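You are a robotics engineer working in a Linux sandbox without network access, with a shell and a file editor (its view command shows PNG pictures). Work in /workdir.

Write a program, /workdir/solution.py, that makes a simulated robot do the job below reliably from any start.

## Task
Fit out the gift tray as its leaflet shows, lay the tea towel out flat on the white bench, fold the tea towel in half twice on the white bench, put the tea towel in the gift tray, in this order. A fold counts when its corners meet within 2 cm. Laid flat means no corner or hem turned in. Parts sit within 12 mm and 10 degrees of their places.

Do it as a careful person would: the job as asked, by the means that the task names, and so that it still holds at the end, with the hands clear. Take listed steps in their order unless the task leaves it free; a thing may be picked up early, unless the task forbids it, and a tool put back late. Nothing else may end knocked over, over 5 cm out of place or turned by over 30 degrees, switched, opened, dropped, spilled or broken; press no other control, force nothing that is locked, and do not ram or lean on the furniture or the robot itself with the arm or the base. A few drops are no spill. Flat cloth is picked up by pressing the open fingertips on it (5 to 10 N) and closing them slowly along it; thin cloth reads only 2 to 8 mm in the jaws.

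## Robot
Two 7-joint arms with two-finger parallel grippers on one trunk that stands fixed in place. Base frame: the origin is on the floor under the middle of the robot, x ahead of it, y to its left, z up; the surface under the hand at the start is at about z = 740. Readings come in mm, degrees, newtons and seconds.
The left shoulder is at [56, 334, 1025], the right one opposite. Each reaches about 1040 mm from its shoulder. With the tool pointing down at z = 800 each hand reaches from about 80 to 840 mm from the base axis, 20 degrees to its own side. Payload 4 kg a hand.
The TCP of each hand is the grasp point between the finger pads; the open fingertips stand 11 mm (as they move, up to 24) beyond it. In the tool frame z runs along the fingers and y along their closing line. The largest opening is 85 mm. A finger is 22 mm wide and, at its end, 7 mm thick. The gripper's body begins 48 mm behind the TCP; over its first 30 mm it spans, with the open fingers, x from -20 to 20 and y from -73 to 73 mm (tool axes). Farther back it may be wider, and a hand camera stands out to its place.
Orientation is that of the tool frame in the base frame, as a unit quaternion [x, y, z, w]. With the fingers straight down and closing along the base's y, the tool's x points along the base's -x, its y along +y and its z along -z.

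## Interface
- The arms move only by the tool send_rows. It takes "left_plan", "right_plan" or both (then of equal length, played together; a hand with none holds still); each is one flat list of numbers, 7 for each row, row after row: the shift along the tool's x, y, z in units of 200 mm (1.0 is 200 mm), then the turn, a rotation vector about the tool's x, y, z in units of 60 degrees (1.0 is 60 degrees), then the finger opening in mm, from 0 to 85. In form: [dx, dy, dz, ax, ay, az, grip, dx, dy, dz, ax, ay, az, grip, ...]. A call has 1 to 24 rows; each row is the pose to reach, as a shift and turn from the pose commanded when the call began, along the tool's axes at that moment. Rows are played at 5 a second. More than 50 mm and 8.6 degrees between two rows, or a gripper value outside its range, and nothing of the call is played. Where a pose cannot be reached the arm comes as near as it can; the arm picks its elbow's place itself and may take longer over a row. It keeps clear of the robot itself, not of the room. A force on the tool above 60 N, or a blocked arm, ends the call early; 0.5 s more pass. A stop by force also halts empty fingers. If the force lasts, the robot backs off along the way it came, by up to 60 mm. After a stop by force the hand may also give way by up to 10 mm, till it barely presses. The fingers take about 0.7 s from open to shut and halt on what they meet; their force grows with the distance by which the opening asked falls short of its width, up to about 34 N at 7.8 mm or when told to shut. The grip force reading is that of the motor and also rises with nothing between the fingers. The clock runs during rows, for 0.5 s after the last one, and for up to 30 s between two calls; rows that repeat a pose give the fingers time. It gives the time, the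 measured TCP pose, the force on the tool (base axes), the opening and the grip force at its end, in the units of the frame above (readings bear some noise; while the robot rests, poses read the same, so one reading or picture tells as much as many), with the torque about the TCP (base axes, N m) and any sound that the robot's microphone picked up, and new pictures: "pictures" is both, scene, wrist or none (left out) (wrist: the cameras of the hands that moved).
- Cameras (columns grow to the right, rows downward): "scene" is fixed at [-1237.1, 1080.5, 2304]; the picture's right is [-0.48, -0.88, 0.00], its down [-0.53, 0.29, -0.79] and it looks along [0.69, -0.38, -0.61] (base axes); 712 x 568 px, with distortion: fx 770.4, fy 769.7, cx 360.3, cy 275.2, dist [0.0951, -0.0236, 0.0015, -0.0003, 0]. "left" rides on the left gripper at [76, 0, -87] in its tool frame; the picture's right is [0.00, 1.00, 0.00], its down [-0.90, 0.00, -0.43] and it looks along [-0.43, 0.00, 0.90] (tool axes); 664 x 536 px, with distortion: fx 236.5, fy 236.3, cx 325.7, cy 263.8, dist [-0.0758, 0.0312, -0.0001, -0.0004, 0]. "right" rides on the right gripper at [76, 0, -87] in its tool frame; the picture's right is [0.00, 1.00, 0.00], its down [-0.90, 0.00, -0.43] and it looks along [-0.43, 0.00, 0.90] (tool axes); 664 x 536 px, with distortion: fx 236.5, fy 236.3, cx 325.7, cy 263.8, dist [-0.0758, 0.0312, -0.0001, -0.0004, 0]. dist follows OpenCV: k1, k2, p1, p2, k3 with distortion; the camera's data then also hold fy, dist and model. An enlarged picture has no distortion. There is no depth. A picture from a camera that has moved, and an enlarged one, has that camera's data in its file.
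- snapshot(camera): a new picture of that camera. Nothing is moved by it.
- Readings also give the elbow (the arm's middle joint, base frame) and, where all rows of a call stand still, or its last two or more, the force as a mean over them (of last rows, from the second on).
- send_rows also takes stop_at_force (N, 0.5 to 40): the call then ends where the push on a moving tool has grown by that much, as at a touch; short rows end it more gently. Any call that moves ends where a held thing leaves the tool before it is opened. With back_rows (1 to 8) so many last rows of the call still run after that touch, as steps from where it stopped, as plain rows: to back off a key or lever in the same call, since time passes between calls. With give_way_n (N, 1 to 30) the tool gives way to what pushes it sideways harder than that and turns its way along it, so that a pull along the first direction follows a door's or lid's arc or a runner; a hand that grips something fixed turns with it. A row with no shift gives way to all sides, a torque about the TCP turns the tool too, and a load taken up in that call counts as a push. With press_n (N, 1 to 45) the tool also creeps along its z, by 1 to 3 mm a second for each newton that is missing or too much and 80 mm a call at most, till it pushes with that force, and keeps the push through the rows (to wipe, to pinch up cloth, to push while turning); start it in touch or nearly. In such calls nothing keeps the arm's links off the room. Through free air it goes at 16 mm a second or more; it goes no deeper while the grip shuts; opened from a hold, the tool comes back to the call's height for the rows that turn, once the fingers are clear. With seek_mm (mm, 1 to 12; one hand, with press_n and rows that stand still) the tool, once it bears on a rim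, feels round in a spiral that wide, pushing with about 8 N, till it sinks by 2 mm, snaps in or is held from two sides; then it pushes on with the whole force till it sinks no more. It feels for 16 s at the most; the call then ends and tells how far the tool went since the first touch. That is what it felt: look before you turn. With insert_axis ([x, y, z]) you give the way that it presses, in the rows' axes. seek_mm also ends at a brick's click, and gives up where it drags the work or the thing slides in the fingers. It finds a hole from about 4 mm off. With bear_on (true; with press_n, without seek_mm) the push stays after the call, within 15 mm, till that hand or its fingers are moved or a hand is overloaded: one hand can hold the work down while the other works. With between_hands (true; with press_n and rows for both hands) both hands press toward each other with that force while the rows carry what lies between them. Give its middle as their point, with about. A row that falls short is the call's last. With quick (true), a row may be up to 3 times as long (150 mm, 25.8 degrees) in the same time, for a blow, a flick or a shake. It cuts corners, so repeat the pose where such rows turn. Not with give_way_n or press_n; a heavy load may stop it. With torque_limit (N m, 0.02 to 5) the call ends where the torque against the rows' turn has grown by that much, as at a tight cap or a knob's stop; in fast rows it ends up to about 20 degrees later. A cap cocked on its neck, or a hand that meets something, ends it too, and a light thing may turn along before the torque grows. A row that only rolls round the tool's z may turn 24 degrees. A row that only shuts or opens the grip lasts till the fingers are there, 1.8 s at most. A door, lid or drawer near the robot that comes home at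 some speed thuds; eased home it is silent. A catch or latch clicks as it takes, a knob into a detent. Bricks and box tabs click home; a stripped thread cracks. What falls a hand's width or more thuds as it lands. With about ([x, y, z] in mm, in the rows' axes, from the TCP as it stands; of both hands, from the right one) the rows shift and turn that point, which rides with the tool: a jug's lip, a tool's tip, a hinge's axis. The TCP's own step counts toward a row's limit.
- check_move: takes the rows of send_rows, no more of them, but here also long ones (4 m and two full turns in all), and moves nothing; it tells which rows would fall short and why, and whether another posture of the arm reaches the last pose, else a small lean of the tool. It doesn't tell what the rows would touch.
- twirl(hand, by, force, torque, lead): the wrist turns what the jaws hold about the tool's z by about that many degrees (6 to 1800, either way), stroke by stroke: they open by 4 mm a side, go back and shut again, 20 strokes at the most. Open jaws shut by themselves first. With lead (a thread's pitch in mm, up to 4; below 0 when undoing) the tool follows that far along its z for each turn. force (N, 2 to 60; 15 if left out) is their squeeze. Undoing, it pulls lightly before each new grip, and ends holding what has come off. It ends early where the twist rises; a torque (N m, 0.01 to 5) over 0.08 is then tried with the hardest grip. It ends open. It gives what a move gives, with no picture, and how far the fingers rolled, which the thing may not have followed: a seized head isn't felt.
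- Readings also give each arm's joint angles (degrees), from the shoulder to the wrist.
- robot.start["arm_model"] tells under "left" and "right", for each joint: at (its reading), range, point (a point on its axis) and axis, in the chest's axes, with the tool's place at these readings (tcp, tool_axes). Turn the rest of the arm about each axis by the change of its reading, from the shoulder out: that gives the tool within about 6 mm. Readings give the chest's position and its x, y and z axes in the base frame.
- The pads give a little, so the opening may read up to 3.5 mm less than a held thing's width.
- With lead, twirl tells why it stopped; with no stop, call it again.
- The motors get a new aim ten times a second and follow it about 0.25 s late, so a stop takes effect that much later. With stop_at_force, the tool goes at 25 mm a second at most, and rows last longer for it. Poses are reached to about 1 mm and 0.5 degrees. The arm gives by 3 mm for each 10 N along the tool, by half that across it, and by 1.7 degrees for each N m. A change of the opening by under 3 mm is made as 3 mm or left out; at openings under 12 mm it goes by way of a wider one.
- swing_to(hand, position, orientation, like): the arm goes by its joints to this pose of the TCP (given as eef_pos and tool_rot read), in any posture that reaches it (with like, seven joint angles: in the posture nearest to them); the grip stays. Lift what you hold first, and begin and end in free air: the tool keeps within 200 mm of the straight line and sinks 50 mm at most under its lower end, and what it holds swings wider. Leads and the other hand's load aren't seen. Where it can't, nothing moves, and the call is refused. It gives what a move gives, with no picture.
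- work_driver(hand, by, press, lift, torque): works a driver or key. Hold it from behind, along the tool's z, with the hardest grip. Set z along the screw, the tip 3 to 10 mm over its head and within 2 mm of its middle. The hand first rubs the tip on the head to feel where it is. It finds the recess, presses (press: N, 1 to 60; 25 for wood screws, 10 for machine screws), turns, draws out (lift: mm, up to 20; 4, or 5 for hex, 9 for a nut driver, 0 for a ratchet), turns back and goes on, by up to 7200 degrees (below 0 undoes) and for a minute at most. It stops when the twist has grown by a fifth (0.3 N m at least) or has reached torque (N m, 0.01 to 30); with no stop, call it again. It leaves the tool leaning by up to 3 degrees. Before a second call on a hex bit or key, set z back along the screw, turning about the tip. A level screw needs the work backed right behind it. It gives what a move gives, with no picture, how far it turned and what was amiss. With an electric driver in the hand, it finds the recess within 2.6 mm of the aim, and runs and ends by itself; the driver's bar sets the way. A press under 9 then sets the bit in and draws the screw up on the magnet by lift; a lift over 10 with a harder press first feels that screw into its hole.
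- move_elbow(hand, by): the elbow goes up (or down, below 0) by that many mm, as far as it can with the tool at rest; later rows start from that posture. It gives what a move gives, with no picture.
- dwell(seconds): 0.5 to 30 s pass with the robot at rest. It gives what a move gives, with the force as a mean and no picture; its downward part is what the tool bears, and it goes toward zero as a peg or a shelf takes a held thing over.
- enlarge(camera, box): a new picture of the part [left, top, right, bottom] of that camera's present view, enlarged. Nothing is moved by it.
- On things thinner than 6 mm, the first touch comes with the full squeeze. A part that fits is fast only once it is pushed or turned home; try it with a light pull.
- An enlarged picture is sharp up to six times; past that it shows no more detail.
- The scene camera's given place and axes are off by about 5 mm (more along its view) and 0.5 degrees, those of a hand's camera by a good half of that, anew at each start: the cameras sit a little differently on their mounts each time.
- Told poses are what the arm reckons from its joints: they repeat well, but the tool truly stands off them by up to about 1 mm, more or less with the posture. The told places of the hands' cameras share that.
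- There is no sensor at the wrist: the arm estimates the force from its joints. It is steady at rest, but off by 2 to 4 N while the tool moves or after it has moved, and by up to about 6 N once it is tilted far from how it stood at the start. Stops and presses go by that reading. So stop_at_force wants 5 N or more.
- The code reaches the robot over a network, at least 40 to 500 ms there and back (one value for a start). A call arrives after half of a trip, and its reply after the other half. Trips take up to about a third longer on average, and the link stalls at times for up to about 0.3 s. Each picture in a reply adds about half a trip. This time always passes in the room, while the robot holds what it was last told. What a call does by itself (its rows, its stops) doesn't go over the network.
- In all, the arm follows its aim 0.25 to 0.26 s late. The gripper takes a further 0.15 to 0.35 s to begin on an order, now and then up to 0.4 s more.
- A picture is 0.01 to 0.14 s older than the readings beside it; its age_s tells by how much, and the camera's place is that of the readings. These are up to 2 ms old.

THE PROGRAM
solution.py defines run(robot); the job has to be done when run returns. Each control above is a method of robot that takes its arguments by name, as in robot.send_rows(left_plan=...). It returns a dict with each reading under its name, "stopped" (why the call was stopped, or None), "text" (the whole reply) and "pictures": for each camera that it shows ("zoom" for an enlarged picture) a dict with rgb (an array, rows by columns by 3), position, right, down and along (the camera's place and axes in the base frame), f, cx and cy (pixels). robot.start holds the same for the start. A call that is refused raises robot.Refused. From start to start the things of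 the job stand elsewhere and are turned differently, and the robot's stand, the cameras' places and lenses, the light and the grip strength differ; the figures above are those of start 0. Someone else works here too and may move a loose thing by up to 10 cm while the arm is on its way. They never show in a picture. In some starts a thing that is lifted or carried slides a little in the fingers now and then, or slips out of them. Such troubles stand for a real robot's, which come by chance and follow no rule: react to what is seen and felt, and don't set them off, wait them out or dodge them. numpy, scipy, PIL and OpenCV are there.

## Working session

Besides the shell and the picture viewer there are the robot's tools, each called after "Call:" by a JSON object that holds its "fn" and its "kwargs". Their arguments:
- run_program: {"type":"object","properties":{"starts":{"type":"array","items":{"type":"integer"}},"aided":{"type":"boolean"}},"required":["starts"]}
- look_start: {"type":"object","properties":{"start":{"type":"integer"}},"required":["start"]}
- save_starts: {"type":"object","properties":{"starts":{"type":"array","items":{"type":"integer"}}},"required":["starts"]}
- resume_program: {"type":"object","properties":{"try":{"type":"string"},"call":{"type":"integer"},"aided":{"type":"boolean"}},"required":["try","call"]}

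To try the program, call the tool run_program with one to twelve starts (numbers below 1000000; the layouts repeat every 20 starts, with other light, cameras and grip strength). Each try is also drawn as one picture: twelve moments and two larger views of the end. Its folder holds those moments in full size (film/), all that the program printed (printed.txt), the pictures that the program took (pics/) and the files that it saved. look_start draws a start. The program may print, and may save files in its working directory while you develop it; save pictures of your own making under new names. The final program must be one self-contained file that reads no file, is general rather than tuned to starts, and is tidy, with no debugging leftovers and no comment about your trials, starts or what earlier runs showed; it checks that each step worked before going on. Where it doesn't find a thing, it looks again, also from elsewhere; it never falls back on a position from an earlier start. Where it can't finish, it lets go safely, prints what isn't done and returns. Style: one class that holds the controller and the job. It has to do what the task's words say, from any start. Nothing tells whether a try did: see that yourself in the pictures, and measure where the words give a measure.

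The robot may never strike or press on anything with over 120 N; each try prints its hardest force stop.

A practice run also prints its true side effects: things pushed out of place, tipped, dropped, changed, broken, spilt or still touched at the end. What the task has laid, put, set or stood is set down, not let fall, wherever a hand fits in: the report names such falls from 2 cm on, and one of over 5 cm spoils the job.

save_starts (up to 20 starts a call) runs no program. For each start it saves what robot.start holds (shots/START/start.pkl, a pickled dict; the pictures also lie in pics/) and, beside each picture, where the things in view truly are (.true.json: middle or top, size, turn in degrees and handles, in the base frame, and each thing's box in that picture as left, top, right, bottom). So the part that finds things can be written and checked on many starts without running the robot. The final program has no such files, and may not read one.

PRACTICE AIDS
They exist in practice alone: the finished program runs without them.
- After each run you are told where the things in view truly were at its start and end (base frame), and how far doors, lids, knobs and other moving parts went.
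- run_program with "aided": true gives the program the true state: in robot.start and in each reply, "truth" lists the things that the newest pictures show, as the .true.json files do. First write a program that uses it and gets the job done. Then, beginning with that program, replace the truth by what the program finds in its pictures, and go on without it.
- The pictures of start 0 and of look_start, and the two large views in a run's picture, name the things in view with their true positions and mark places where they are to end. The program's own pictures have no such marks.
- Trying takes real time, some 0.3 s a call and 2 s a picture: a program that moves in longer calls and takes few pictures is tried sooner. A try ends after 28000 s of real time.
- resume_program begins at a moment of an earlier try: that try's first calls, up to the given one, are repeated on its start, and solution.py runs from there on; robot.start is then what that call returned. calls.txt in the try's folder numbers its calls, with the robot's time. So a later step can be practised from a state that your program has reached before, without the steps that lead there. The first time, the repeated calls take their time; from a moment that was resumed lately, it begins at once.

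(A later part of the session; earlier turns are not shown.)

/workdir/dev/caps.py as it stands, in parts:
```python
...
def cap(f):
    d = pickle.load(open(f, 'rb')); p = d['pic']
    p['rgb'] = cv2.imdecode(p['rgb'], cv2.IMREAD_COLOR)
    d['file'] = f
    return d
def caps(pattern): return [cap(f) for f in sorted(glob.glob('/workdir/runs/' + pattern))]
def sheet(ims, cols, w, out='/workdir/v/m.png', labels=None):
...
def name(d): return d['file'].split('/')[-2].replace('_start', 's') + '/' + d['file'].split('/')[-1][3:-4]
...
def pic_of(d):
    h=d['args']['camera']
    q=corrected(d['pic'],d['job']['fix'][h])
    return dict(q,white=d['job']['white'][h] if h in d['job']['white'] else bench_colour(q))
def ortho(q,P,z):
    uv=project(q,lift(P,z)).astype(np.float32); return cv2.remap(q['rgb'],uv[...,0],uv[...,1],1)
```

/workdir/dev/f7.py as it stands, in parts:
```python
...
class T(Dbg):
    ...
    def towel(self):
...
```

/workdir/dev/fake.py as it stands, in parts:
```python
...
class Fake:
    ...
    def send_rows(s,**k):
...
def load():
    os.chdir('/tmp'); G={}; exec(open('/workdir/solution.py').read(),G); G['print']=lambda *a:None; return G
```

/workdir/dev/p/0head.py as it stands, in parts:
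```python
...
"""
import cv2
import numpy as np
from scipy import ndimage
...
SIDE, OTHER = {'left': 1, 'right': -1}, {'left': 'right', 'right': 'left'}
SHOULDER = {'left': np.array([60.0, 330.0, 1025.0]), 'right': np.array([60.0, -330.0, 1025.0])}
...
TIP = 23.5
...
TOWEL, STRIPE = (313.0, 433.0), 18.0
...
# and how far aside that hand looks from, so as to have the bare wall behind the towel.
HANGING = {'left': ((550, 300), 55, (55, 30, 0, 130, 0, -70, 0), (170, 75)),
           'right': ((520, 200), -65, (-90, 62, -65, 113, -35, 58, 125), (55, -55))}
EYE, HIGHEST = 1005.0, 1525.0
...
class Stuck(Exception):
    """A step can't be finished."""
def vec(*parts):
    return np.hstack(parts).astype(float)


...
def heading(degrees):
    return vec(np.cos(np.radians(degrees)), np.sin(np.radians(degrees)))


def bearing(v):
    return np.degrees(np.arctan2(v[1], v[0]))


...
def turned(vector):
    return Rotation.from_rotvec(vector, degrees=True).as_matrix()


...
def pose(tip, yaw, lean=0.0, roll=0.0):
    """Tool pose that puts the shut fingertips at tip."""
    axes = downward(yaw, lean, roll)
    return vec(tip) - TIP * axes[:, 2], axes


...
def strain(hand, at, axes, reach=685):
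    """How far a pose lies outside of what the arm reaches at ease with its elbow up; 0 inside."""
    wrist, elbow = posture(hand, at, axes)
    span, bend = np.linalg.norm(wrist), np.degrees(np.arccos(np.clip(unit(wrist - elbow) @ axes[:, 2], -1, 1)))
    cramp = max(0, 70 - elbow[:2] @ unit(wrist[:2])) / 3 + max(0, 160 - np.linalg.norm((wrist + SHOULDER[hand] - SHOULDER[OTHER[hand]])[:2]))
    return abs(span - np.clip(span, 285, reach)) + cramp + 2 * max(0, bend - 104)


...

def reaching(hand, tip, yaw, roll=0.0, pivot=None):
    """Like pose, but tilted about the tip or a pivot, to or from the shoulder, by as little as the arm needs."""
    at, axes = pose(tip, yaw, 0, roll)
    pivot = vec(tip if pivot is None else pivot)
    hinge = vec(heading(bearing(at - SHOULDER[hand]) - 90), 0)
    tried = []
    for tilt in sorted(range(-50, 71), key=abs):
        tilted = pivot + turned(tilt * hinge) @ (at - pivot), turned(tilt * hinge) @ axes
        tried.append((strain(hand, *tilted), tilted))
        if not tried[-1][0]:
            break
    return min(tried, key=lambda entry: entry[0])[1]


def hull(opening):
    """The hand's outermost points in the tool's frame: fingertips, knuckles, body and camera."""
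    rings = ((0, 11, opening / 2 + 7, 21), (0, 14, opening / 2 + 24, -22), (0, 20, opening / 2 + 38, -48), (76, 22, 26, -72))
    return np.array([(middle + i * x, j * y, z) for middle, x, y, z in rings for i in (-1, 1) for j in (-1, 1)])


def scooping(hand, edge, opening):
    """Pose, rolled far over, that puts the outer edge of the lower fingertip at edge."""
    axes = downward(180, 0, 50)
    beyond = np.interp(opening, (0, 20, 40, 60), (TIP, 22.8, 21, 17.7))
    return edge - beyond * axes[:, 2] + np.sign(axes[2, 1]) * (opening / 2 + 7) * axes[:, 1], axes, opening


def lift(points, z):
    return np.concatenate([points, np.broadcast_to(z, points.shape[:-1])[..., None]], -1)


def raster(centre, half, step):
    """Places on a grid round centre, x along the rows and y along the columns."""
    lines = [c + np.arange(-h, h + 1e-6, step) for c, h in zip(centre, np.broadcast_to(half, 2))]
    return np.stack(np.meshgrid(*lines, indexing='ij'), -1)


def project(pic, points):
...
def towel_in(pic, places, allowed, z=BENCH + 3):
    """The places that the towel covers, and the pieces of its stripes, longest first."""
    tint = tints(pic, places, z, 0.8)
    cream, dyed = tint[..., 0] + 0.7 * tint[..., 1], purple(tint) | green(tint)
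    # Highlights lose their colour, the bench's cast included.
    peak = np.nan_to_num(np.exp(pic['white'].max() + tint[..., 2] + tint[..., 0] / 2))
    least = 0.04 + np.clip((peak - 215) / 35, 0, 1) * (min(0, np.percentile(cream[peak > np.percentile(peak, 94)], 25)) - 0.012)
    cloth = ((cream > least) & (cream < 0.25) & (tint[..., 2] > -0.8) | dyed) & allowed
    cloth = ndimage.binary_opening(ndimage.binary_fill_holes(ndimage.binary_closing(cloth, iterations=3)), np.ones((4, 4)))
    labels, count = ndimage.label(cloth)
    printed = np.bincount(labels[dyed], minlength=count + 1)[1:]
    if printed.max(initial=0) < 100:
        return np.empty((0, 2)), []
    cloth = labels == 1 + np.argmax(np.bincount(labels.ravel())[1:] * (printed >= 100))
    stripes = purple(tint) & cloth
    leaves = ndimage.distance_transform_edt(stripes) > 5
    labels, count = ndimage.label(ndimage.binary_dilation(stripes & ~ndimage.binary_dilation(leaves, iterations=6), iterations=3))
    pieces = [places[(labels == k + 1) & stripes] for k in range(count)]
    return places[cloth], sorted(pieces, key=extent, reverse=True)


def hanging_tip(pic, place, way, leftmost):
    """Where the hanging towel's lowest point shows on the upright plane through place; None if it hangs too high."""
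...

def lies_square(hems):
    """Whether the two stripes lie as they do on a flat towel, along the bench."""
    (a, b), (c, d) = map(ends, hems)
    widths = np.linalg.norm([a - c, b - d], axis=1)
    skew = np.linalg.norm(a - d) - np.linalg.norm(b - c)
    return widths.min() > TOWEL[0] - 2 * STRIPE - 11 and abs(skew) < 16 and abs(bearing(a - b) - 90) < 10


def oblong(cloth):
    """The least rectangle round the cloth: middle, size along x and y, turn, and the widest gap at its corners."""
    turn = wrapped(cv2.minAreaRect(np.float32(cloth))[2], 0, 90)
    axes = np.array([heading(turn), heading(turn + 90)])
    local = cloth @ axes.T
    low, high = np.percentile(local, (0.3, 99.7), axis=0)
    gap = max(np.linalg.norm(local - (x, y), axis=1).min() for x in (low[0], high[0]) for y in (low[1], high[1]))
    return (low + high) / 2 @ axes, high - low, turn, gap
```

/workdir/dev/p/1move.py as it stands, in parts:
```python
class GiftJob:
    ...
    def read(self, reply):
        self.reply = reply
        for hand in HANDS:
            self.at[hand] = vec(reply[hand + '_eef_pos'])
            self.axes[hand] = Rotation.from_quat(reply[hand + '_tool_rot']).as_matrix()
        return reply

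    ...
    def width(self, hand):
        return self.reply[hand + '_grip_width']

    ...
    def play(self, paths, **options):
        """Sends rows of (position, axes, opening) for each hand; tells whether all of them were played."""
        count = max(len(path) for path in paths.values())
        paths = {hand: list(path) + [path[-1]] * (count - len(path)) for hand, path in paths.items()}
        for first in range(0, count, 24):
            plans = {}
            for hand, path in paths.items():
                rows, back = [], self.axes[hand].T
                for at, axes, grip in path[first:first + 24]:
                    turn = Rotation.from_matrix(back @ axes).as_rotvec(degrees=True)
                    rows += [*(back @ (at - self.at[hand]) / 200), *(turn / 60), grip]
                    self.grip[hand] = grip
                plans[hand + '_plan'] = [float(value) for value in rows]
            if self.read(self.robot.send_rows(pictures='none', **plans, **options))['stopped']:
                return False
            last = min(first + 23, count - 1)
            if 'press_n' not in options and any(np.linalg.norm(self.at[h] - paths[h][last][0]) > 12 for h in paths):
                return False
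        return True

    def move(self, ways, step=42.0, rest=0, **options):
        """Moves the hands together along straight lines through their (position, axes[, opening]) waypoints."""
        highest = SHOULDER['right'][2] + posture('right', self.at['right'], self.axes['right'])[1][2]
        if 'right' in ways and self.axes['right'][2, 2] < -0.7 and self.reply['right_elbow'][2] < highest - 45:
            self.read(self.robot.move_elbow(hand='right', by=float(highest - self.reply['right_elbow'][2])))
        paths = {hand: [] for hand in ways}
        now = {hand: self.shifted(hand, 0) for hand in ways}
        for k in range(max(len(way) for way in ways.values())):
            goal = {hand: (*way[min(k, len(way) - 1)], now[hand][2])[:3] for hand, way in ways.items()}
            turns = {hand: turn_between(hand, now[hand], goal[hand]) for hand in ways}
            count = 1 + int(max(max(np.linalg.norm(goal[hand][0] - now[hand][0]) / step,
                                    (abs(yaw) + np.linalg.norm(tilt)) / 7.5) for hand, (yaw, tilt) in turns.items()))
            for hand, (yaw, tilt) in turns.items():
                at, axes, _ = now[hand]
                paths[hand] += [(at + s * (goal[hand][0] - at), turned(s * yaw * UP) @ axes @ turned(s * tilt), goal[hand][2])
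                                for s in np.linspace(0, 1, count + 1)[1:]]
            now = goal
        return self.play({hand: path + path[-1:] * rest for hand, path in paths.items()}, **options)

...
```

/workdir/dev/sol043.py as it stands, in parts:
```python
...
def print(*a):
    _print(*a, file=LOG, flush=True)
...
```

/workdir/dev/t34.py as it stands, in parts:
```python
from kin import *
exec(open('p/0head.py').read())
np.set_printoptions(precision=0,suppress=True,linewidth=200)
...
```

```bash
cd /workdir/dev; cat > t47.py <<'EOF'
from caps import *
import re
for f in sorted(glob.glob('/workdir/runs/0[45]*_start*/log.txt')):
    L=open(f).read().split('\n')
    for i,l in enumerate(L):
        if l.startswith('FOLD') or "don't meet" in l:
            for m in L[i-1:i-4:-1]:
                k=re.match(r'#(\d+) t\d+ look',m)
                if k:
                    c=int(k.group(1)); d=[pickle.load(open(g,'rb')) for g in sorted(glob.glob(f[:-7]+'cap*look*'))]; d=[x for x in d if x['call']==c]
                    if d:
                        t=d[0]['truth']['tea towel']; w=[x for x in L[max(0,i-12):i] if 'pinch' in x][-1:]
                        print(f.split('/')[-2],l[:6],'top',t['top_z'],m.split(' ',2)[2][:150],re.findall(r'w[ \[]*[\d., ]+',w[0]) if w else '')
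                    break
d=caps('051_start14/cap*exposed*')[0]; print(d['truth']['tea towel'], d['job']['edge'], d['job']['side'])
EOF
python3 t47.py | uniq
```

```text
049_start14 FOLD1 top 770.0 lookl [318,223] a1 ['214/214', '209/219'] | 0.5 [[328,251,3],[325,235,1],[10,231,1],[17,243,3]] [16,14,311,315,318,308] ['w3.2 ', 'w2.8']
049_start14 FOLD2 top 770.0 lookl [222,163] a0 ['216/212'] | 0.26 [[308,264,1],[297,273,2],[294,277,3],[304,269,6]] [14,13,8,5,19,9] ['w4.8 ', 'w2.8']
049_start17 FOLD1 top 793.0 lookl [317,213] a-9 ['215/213'] | 0.4 [[68,213,1],[78,223,10],[386,170,8],[382,165,1]] [16,9,317,312,320,309] ['w2.5 ', 'w2.8']
049_start25 #269 ! top 758.0 lookl [318,237] a0 ['211/217', '205/223'] | 0.5 [[12,240,2],[19,237,1],[333,234,1],[325,248,6]] [7,16,313,314,321,306] ['w2.9 ', 'w2.9']
049_start25 FOLD1 top 757.0 lookl [319,225] a0 ['216/212', '214/214'] | 0.51 [[16,250,1],[21,233,5],[338,224,2],[323,248,11]] [18,29,307,317,323,302] ['w2.9 ', 'w2.9']
049_start25 #455 ! top 778.0 lookl [233,188] a4 ['232/196'] | 0.28 [[304,269,3],[169,298,1],[236,276,1],[304,267,1]] [138,68,2,70,68,138] ['w3.1 ', 'w2.9']
049_start6 #191 ! top 757.0 lookl [318,238] a0 ['213/215', '212/216'] | 0.5 [[11,237,1],[16,245,1],[330,244,1],[328,236,1]] [9,8,317,314,319,312] ['w2.9 ', 'w3.2']
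049_start6 #314 ! top 874.0 lookl [324,176] a0 [] | 0.31 [[335,121,6],[325,137,5],[17,191,1],[24,170,1]] [18,22,314,312,325,302] ['w2.9 ', 'w2.9']
051_start14 FOLD1 top 752.0 lookl [317,229] a-0 ['228/200', '225/203'] | 0.54 [[19,271,7],[23,297,5],[338,294,1],[334,264,3]] [26,30,315,315,319,312] ['w6.8 ', 'w8.0']
051_start14        top 770.0 lookl [232,164] a-1 ['234/194'] | 0.28 [[290,296,10],[316,296,6],[322,289,1],[287,272,2]] [26,38,25,10,33,37] ['w5.2 ', 'w5.6']
051_start14 FOLD2 top 770.0 lookl [232,164] a-1 ['234/194'] | 0.28 [[290,296,10],[316,296,6],[322,289,1],[287,272,2]] [26,38,25,10,33,37] ['w5.2 ', 'w5.6']
051_start17 FOLD1 top 756.0 lookl [316,220] a0 ['217/211', '213/215'] | 0.5 [[341,278,5],[338,273,1],[22,272,1],[28,286,7]] [7,16,313,316,319,310] ['w8.4 ', 'w8.4']
051_start6 FOLD1 top 758.0 lookl [317,221] a-0 ['216/212', '213/215'] | 0.5 [[16,253,1],[20,277,11],[334,273,2],[331,264,1]] [26,9,315,314,318,311] ['w4.9 ', 'w5.6']
051_start6        top 781.0 lookl [238,188] a2 ['215/213'] | 0.27 [[296,303,1],[307,293,14],[340,214,1],[314,233,2]] [19,32,72,86,99,61] ['w7.6']
051_start6 FOLD2 top 781.0 lookl [238,188] a2 ['215/213'] | 0.27 [[296,303,1],[307,293,14],[340,214,1],[314,233,2]] [19,32,72,86,99,61] ['w7.6']
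051_start8 FOLD1 top 768.0 lookl [315,219] a0 ['213/215', '211/217'] | 0.49 [[333,275,1],[329,260,1],[16,255,1],[23,275,1]] [15,21,310,313,317,306] ['w2.4 ', 'w2.4']
051_start8 FOLD2 top 770.0 lookl [228,165] a-1 ['228/200'] | 0.27 [[319,301,1],[305,295,3],[283,300,6],[314,278,3]] [15,38,23,22,36,19] ['w7.6 ', 'w1.6']
051_start9 FOLD1 top 764.0 lookl [313,214] a-2 ['193/235', '131/297'] | 0.47 [[25,276,5],[20,199,1],[318,258,1],[324,228,1]] [77,30,302,303,293,305] ['w2.0 ', 'w7.2']
{'name': 'tea towel', 'centre': [358.0, 182.0, 742.0], 'corners': [[207.0, 300.0, 744.0], [198.0, 75.0, 749.0], [514.0, 71.0, 746.0], [516.0, 299.0, 742.0]], 'top_z': 753.0, 'own_corners': [[203.0, 274.0, 748.0], [207.0, 300.0, 744.0], [516.0, 299.0, 742.0], [514.0, 269.0, 743.0]], 'lies_open': 0.53} 181.33104916005954 5.247932912380918
```

```bash
cd /workdir/dev; cat > t48.py <<'EOF'
import sys
from caps import *
ims=[];lab=[]
for spec in sys.argv[1].split(','):
    run,calls=spec.split(':'); calls=[int(c) for c in calls.split('+')]
    for d in caps(run+'/cap*look*'):
        if d['call'] not in calls: continue
        q=pic_of(d); j=d['job']; c=np.array(d['truth']['tea towel']['own_corners'])
        for k,p in enumerate(c):
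            P=raster(p[:2],60,0.5); im=ortho(q,P,743).copy()
            u=project(q,p); V=project(q,lift(P,743.)); i=np.unravel_index(np.argmin(np.linalg.norm(V-u,axis=-1)),P.shape[:2])
            cv2.circle(im,(int(i[1]),int(i[0])),4,(255,0,0),1)
            ims.append(im[::-1,::-1]); lab.append(name(d).split('/')[0][3:]+' #%d c%d z%d'%(d['call'],k,p[2]-740))
sheet(ims,8,220,labels=lab)
EOF
python3 t48.py 051_start18:182+264+279+295+310,051_start0:224+239+269,051_start6:131+138,051_start7:183+199
```

```text
(no output)
```

View /workdir/v/m.png

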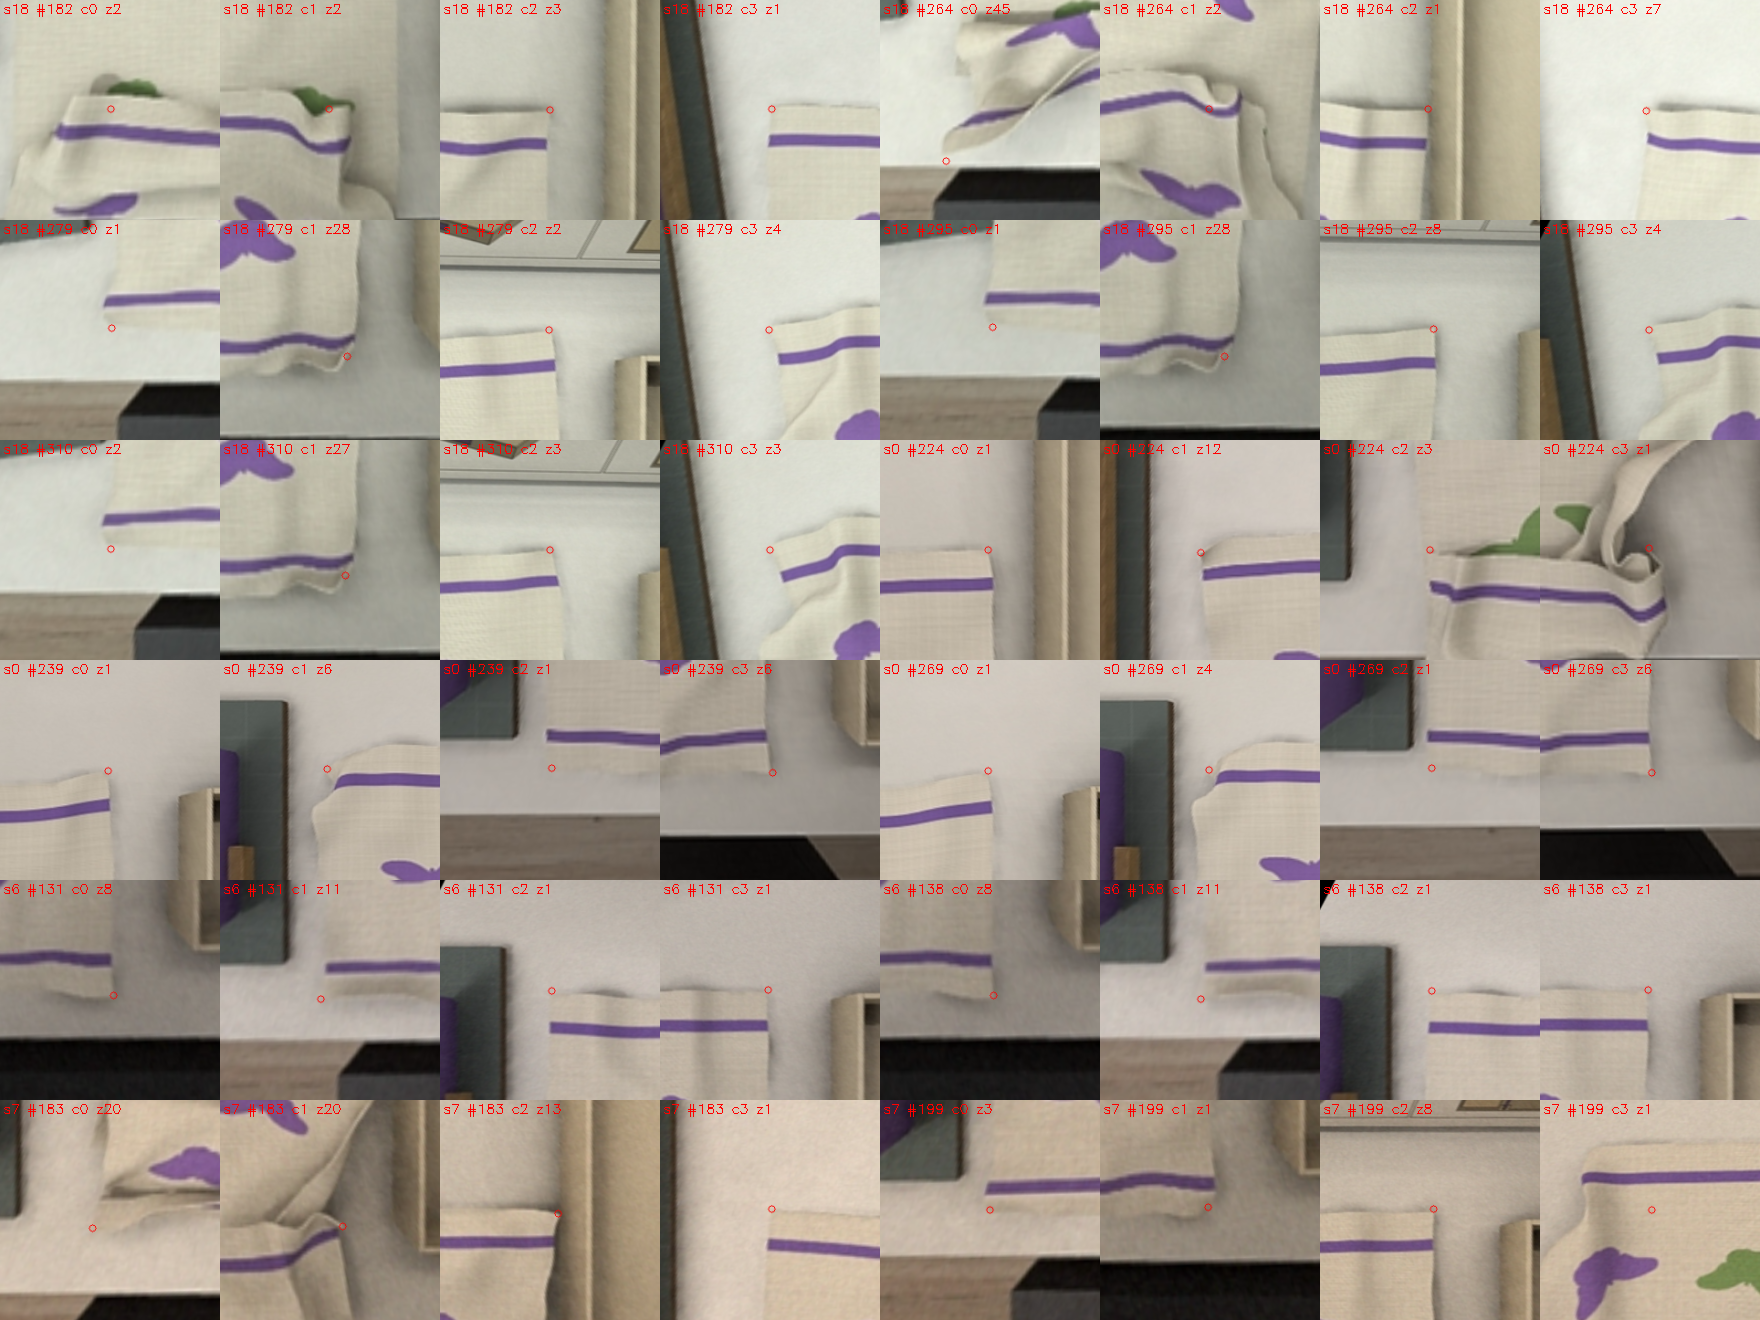

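```bash
cd /workdir/dev; cat > t49.py <<'EOF'
import sys
from caps import *
ims=[];lab=[]
for r in sorted(glob.glob('/workdir/runs/051_start*'))+sorted(glob.glob('/workdir/runs/049_start*')):
    f=sorted(glob.glob(r+'/cap*look*'))
    if not f: continue
    d=cap(f[0]); q=pic_of(d); c=np.array(d['truth']['tea towel']['own_corners'])
    P=raster(d['truth']['tea towel']['centre'][:2],160,0.8); im=ortho(q,P,750).copy(); V=project(q,lift(P,750.))
    for k,p in enumerate(c):
        i=np.unravel_index(np.argmin(np.linalg.norm(V-project(q,p),axis=-1)),P.shape[:2]); cv2.circle(im,(int(i[1]),int(i[0])),6,((255,0,0),(0,160,0),(0,0,255),(0,0,0))[k],2)
    ims.append(im[::-1,::-1]); lab.append(r.split('/')[-1])
sheet(ims,6,300,labels=lab)
EOF
python3 t49.py
```

```text
(no output)
```

View /workdir/v/m.png

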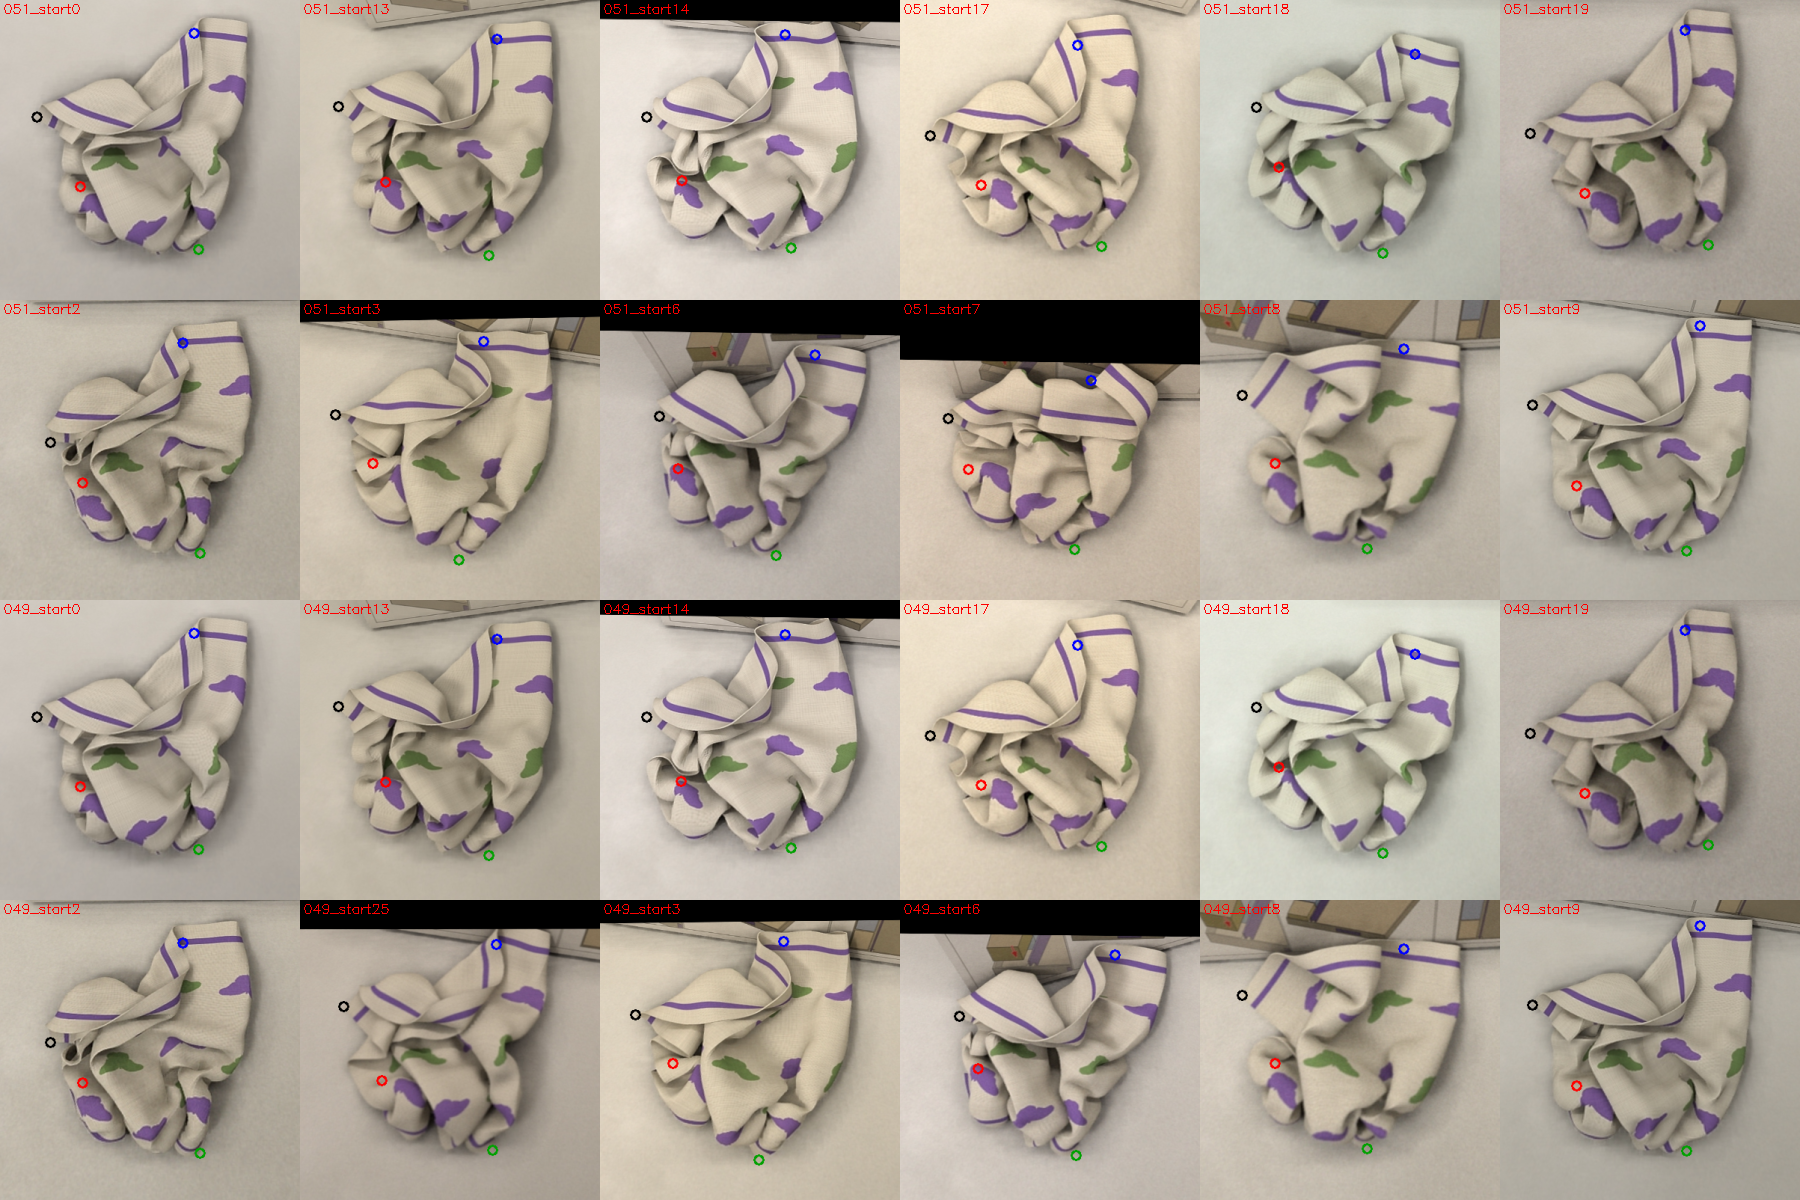

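```bash
cd /workdir/dev; cat t44.py
```

```text
from caps import *
import sys
def tipf(pic, place, way, lo, hi, thr, top):
    aside, z = np.moveaxis(raster(((lo+hi)/2, EYE + 4+top/2), ((hi-lo)/2, top/2), 1), -1, 0)
    places = place + aside[..., None] * heading(way + 90)
    tint = tints(pic, places, z, 1.2)
    cream = np.nan_to_num(tint[..., 0] + 0.7 * tint[..., 1]); c=cream-np.percentile(cream, 30)
    m=ndimage.binary_opening((c > thr) | purple(tint) | green(tint), np.ones((2, 2)))
    labels, _ = ndimage.label(m)
    cloth = np.isin(labels, labels[labels[:, -1] > 0, -1])
    im=ortho(pic,places,z).copy(); 
    if cloth.sum() < 60: return None,c,m,im
    lowest = z[cloth].min()
    lobes, _ = ndimage.label(cloth & (z < lowest + 10))
    return vec(aside[lobes == lobes[cloth & (z == lowest)][0]].mean(), lowest),c,m,im
ims=[];lab=[];offs=[]
for s in (0,2,3,6,8,9,13,14,17,18,19,25):
    n=0
    for d in caps('049_start%d/cap*lowest*'%s):
        h=d['args']['camera']; q=pic_of(d); place,_,way,_=HANGING[OTHER[h]]; place=vec(place)
        c=np.array(d['truth']['tea towel']['own_corners']); low=c[np.argmin(c[:,2])]
        offs.append((h=='left',(low[:2]-place)@heading(way+90),(low[:2]-place)@heading(way)))
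        e=(q['position'][:2]-place)@heading(way+90)
        if h=='right' and e>0 and n<4:
            n+=1
            p,cc,m,im=tipf(q,place,way,-130,55,0.07,80)
            r=low-q['position']; t=(place-q['position'][:2])@heading(way)/(r[:2]@heading(way)); hit=q['position']+t*r
            tr=vec((hit[:2]-place)@heading(way+90),hit[2])
            v=np.clip(cc*1200+60,0,255).astype(np.uint8); v=np.dstack([v,v,np.where(m,0,v)])
            ims.append(np.vstack([np.transpose(a,(1,0,2))[::-1,::-1] for a in (im,v)])); lab.append('s%d %s|%s'%(s,None if p is None else p.astype(int),tr.astype(int)))
o=np.array(offs)
for k in (0,1): print(k,np.percentile(o[o[:,0]==k][:,1:],(0,5,50,95,100),axis=0).T)
sheet(ims[:48],8,200,labels=lab)
```

```bash
cd /workdir/dev; cat > t50.py <<'EOF'
from caps import *
import sys
ims=[];lab=[]
want=sys.argv[2]
for r in sorted(glob.glob('/workdir/runs/%s_start*'%sys.argv[1])):
    n=0
    for d in caps(r.split('/')[-1]+'/cap*lowest*'):
        h=d['args']['camera']
        if h!=want: continue
        q=pic_of(d); place,way,_,asides=HANGING[OTHER[h]]; place=vec(place)
        c=np.array(d['truth']['tea towel']['own_corners']); low=c[np.argmin(c[:,2])]
        e=(q['position'][:2]-place)@heading(way+90)
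        p=hanging_tip(q,place,way,min(e-20,140) if h=='right' else 140)
        rr=low-q['position']; t=(place-q['position'][:2])@heading(way)/(rr[:2]@heading(way)); hit=q['position']+t*rr
        bad=(p is None and EYE+10<hit[2]<EYE+60) or (p is not None and np.linalg.norm(p-hit)>25 and hit[2]>EYE)
        if bad and n<3:
            n+=1; im=q['rgb'].copy(); u=project(q,low).astype(int); cv2.circle(im,tuple(int(v) for v in u),5,(255,0,0),1)
            if p is not None: cv2.circle(im,tuple(int(v) for v in project(q,p)),5,(0,0,255),1)
            for a in (-140,min(e-20,140) if h=='right' else 140):
                cv2.line(im,*[tuple(int(v) for v in project(q,vec(place+a*heading(way+90),z))) for z in (EYE+4,EYE+72)],(0,200,0),1)
            ims.append(im[:300,130:560]); lab.append('%s #%d e%d lowz%d a%d d%d'%(r.split('_')[-1][5:],d['call'],e,low[2],(low[:2]-place)@heading(way+90),(low[:2]-place)@heading(way)))
print(len(ims)); sheet(ims[:30],5,380,labels=lab)
EOF
python3 t50.py 051 right
```

```text
31
```

View /workdir/v/m.png

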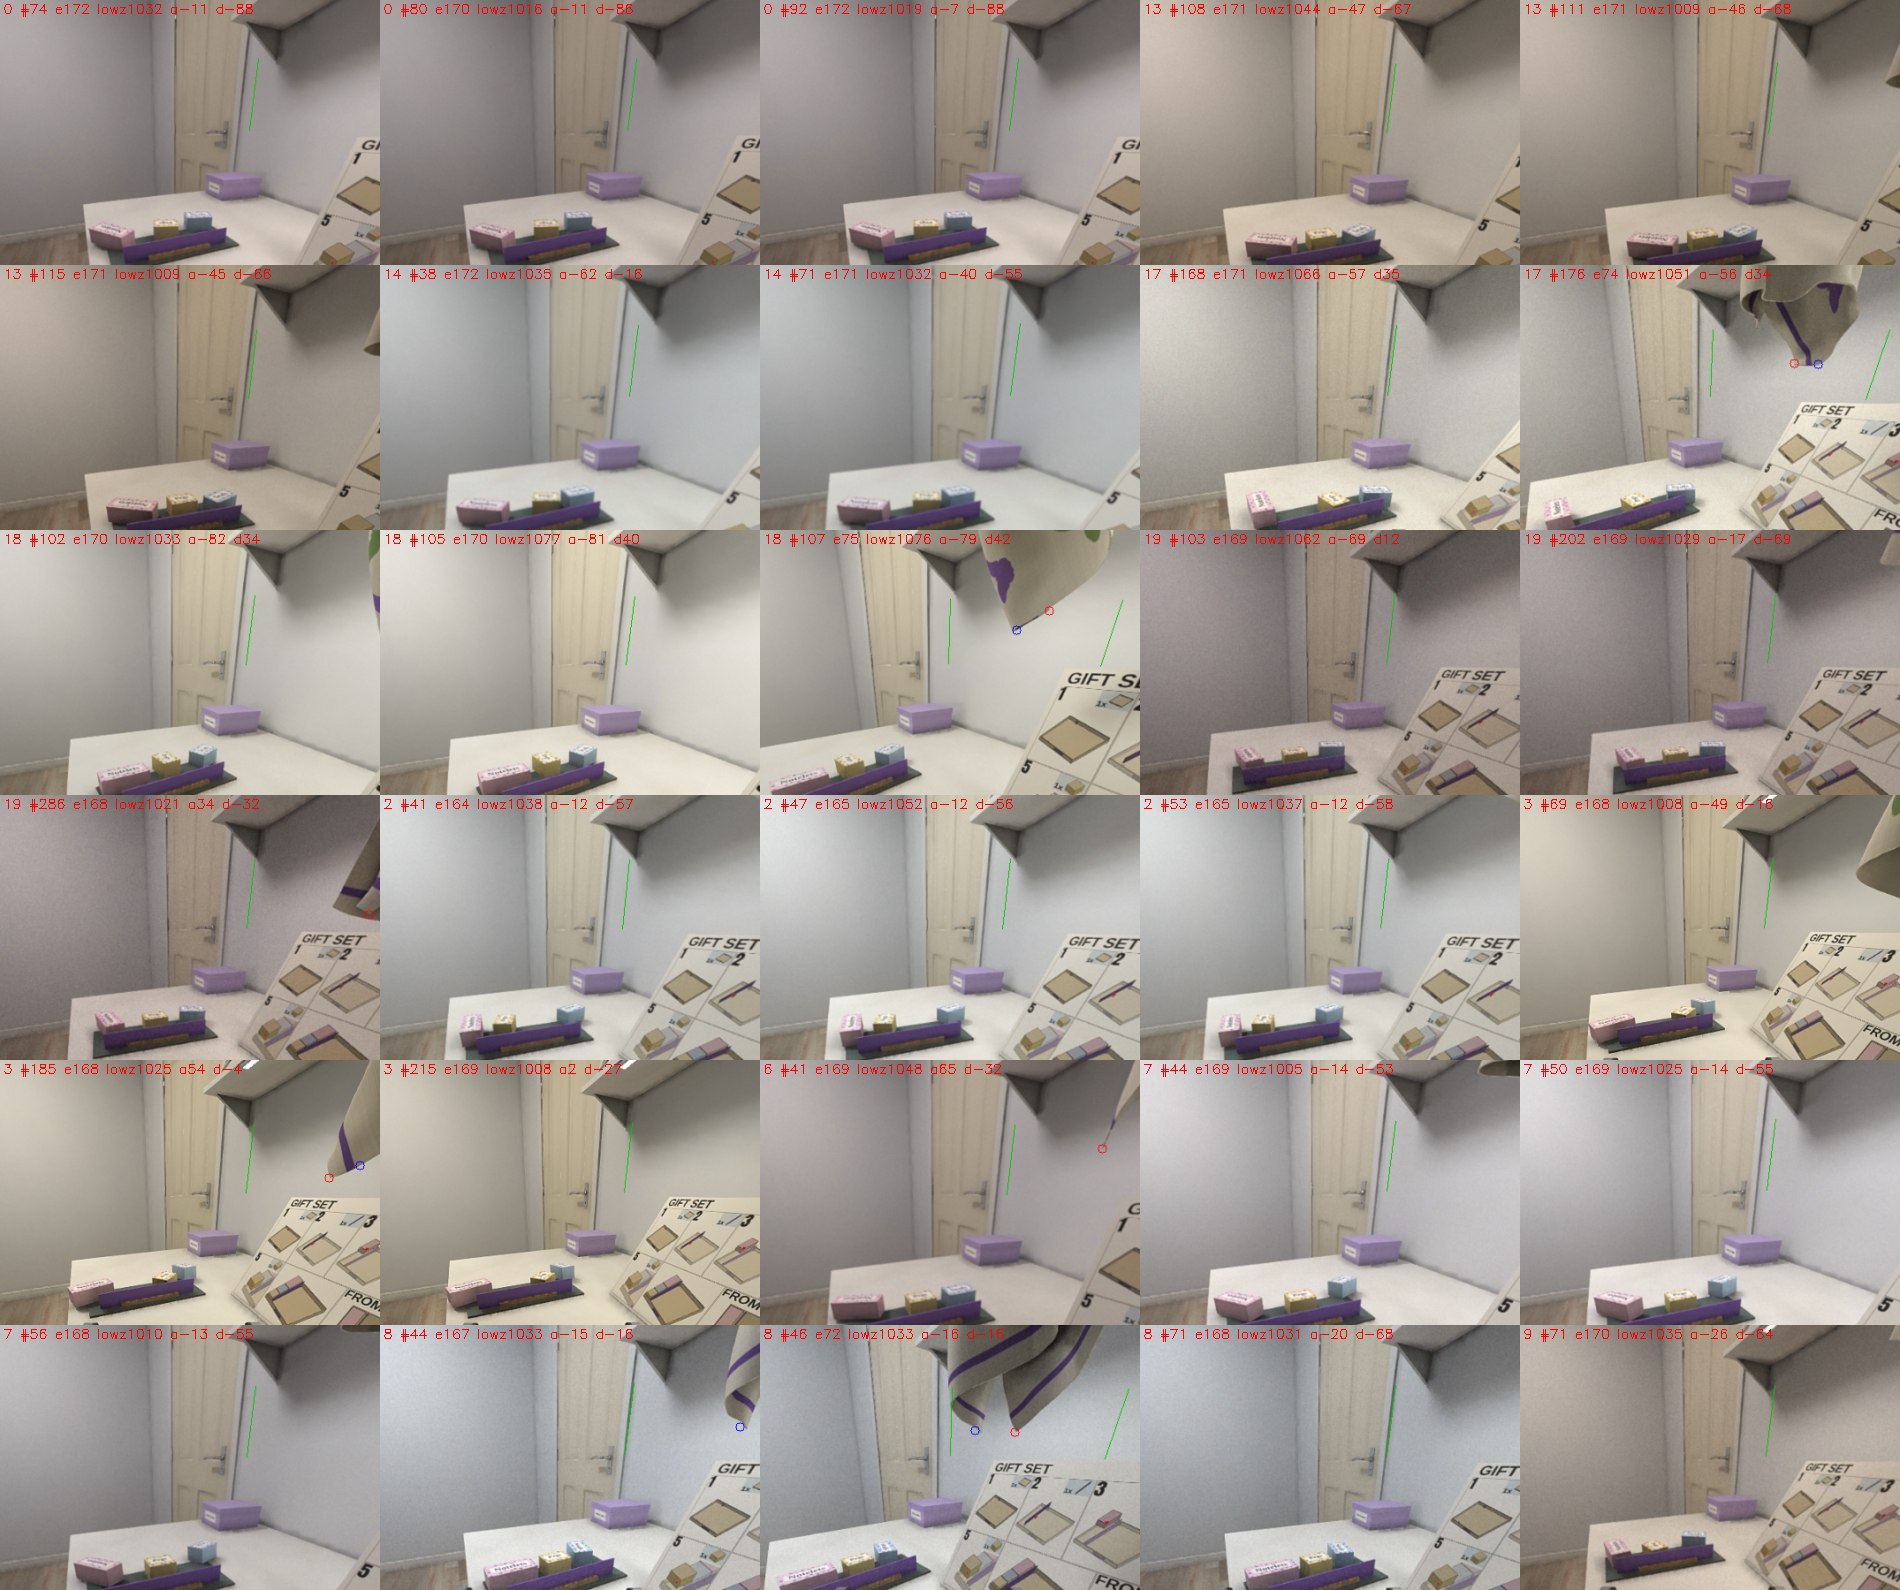

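```bash
cd /workdir/dev; cp -r p p051; python3 - <<'EOF'
import re
p='p/0head.py'; s=open(p).read()
s=s.replace('import cv2\n','import re\n\nimport cv2\n')
s=s.replace("(55, 30, 0, 130, 0, -70, 0), (170, 75))","(55, 30, 0, 130, 0, -70, 0), (145, 60))")
old=s[s.index('def reaching('):s.index('def hull(')]
s=s.replace(old,'''def eased(hand, at, axes, pivot=None):
    """The pose tilted about the fingertips or a pivot, to or from the shoulder, by as little as the arm needs."""
    pivot = at + TIP * axes[:, 2] if pivot is None else pivot
    hinge = vec(heading(bearing(at - SHOULDER[hand]) - 90), 0)
    tried = []
    for tilt in sorted(range(-50, 71), key=abs):
        tilted = pivot + turned(tilt * hinge) @ (at - pivot), turned(tilt * hinge) @ axes
        tried.append((strain(hand, *tilted), tilted))
        if not tried[-1][0]:
            break
    return min(tried, key=lambda entry: entry[0])[1]


def reaching(hand, tip, yaw):
    return eased(hand, *pose(tip, yaw))


''')
s=s.replace('def scooping(hand, edge, opening):','def scooping(edge, opening):')
s=s.replace('''    """The places that the towel covers, and the pieces of its stripes, longest first."""''','''    """The places that the towel covers, the pieces of its stripes, longest first, and the middles of its butterflies."""''')
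s=s.replace("        return np.empty((0, 2)), []\n","        return np.empty((0, 2)), [], []\n")
s=s.replace('''    return places[cloth], sorted(pieces, key=extent, reverse=True)
''','''    labels, _ = ndimage.label(dyed & cloth)
    marks = [places[labels == k].mean(0) for k in np.unique(labels[ndimage.distance_transform_edt(labels) > 5])]
    return places[cloth], sorted(pieces, key=extent, reverse=True), marks
''')
old=s[s.index('def lies_square('):s.index('def oblong(')]
s=s.replace(old,'''def narrowing(hems):
    """By how much the stripes' left and right ends lie closer together than on a flat towel."""
    return TOWEL[0] - 2 * STRIPE - np.linalg.norm(np.subtract(*map(ends, hems)), axis=1)


def lies_square(hems):
    """Whether the two stripes lie along the bench, the one squarely behind the other."""
    (a, b), (c, d) = map(ends, hems)
    return narrowing(hems).max() < 35 and abs(np.linalg.norm(a - d) - np.linalg.norm(b - c)) < 30 and abs(bearing(a - b) - 90) < 10


def followed(points, marks, moved):
    """Where points of the towel's left half are now, going by the six butterflies nearest to its left hem."""
    if min(len(marks), len(moved)) >= 6:
        old, new = (np.array(sorted(group, key=lambda mark: -mark[1])[:6]) @ (1, 1j) for group in (marks, moved))
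        new = new[np.abs((old - old.mean())[:, None] - (new - new.mean())).argmin(1)]
        turn = np.exp(1j * np.angle(np.vdot(old - old.mean(), new - new.mean())))
        if np.abs(turn * (old - old.mean()) - new + new.mean()).max() < 12:
            now = turn * (points @ (1, 1j) - old.mean()) + new.mean()
            return np.stack([now.real, now.imag], -1)
    raise Stuck("the tea towel's upper half doesn't lie flat")


''')
open(p,'w').write(s)

p='p/1move.py'; s=open(p).read()
old=s[s.index('        for first in range(0, count, 24):'):s.index('    def move(')]
s=s.replace(old,'''        first = 0
        while first < count:
            plans, last = {}, min(first + 24, count)
            for hand, path in paths.items():
                rows, back = [], self.axes[hand].T
                for at, axes, grip in path[first:last]:
                    turn = Rotation.from_matrix(back @ axes).as_rotvec(degrees=True)
                    rows += [*(back @ (at - self.at[hand]) / 200), *(turn / 60), grip]
                    self.grip[hand] = grip
                plans[hand + '_plan'] = [float(value) for value in rows]
            stopped = self.read(self.robot.send_rows(pictures='none', **plans, **options))['stopped']
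            if stopped:
                # Cloth that settles between the fingers ends a call too, though it is still held.
                row = re.search(r'row (\\d+)', stopped)
                if 'left the tool' not in stopped or any(self.width(hand) < max(0.8, self.grip[hand] + 3) and self.grip[hand] < 42 for hand in paths):
                    return False
                first = first + int(row[1]) if row else last
                paths = {hand: path for hand, path in paths.items()}
                continue
            if 'press_n' not in options and any(np.linalg.norm(self.at[hand] - path[last - 1][0]) > 12 for hand, path in paths.items()):
                return False
            first = last
        return True

''')
open(p,'w').write(s)
EOF
grep -h "stopped" ../runs/051_start*/log.txt | sed 's/^ *#[0-9]* //' | sed 's/row [0-9]*/row N/' | sort | uniq -c; grep -n "def call" -A8 dbg.py | grep stopped
```

```text
      1 stopped: (right hand): the held thing left the tool
     11 stopped: in row N (left hand): the held thing left the tool
      6 stopped: in row N (right hand): the held thing left the tool
29-            if r.get('stopped'): print('   #%d stopped:' % self.calls, r['stopped'][:110].split("; the comm")[0][8:])
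```

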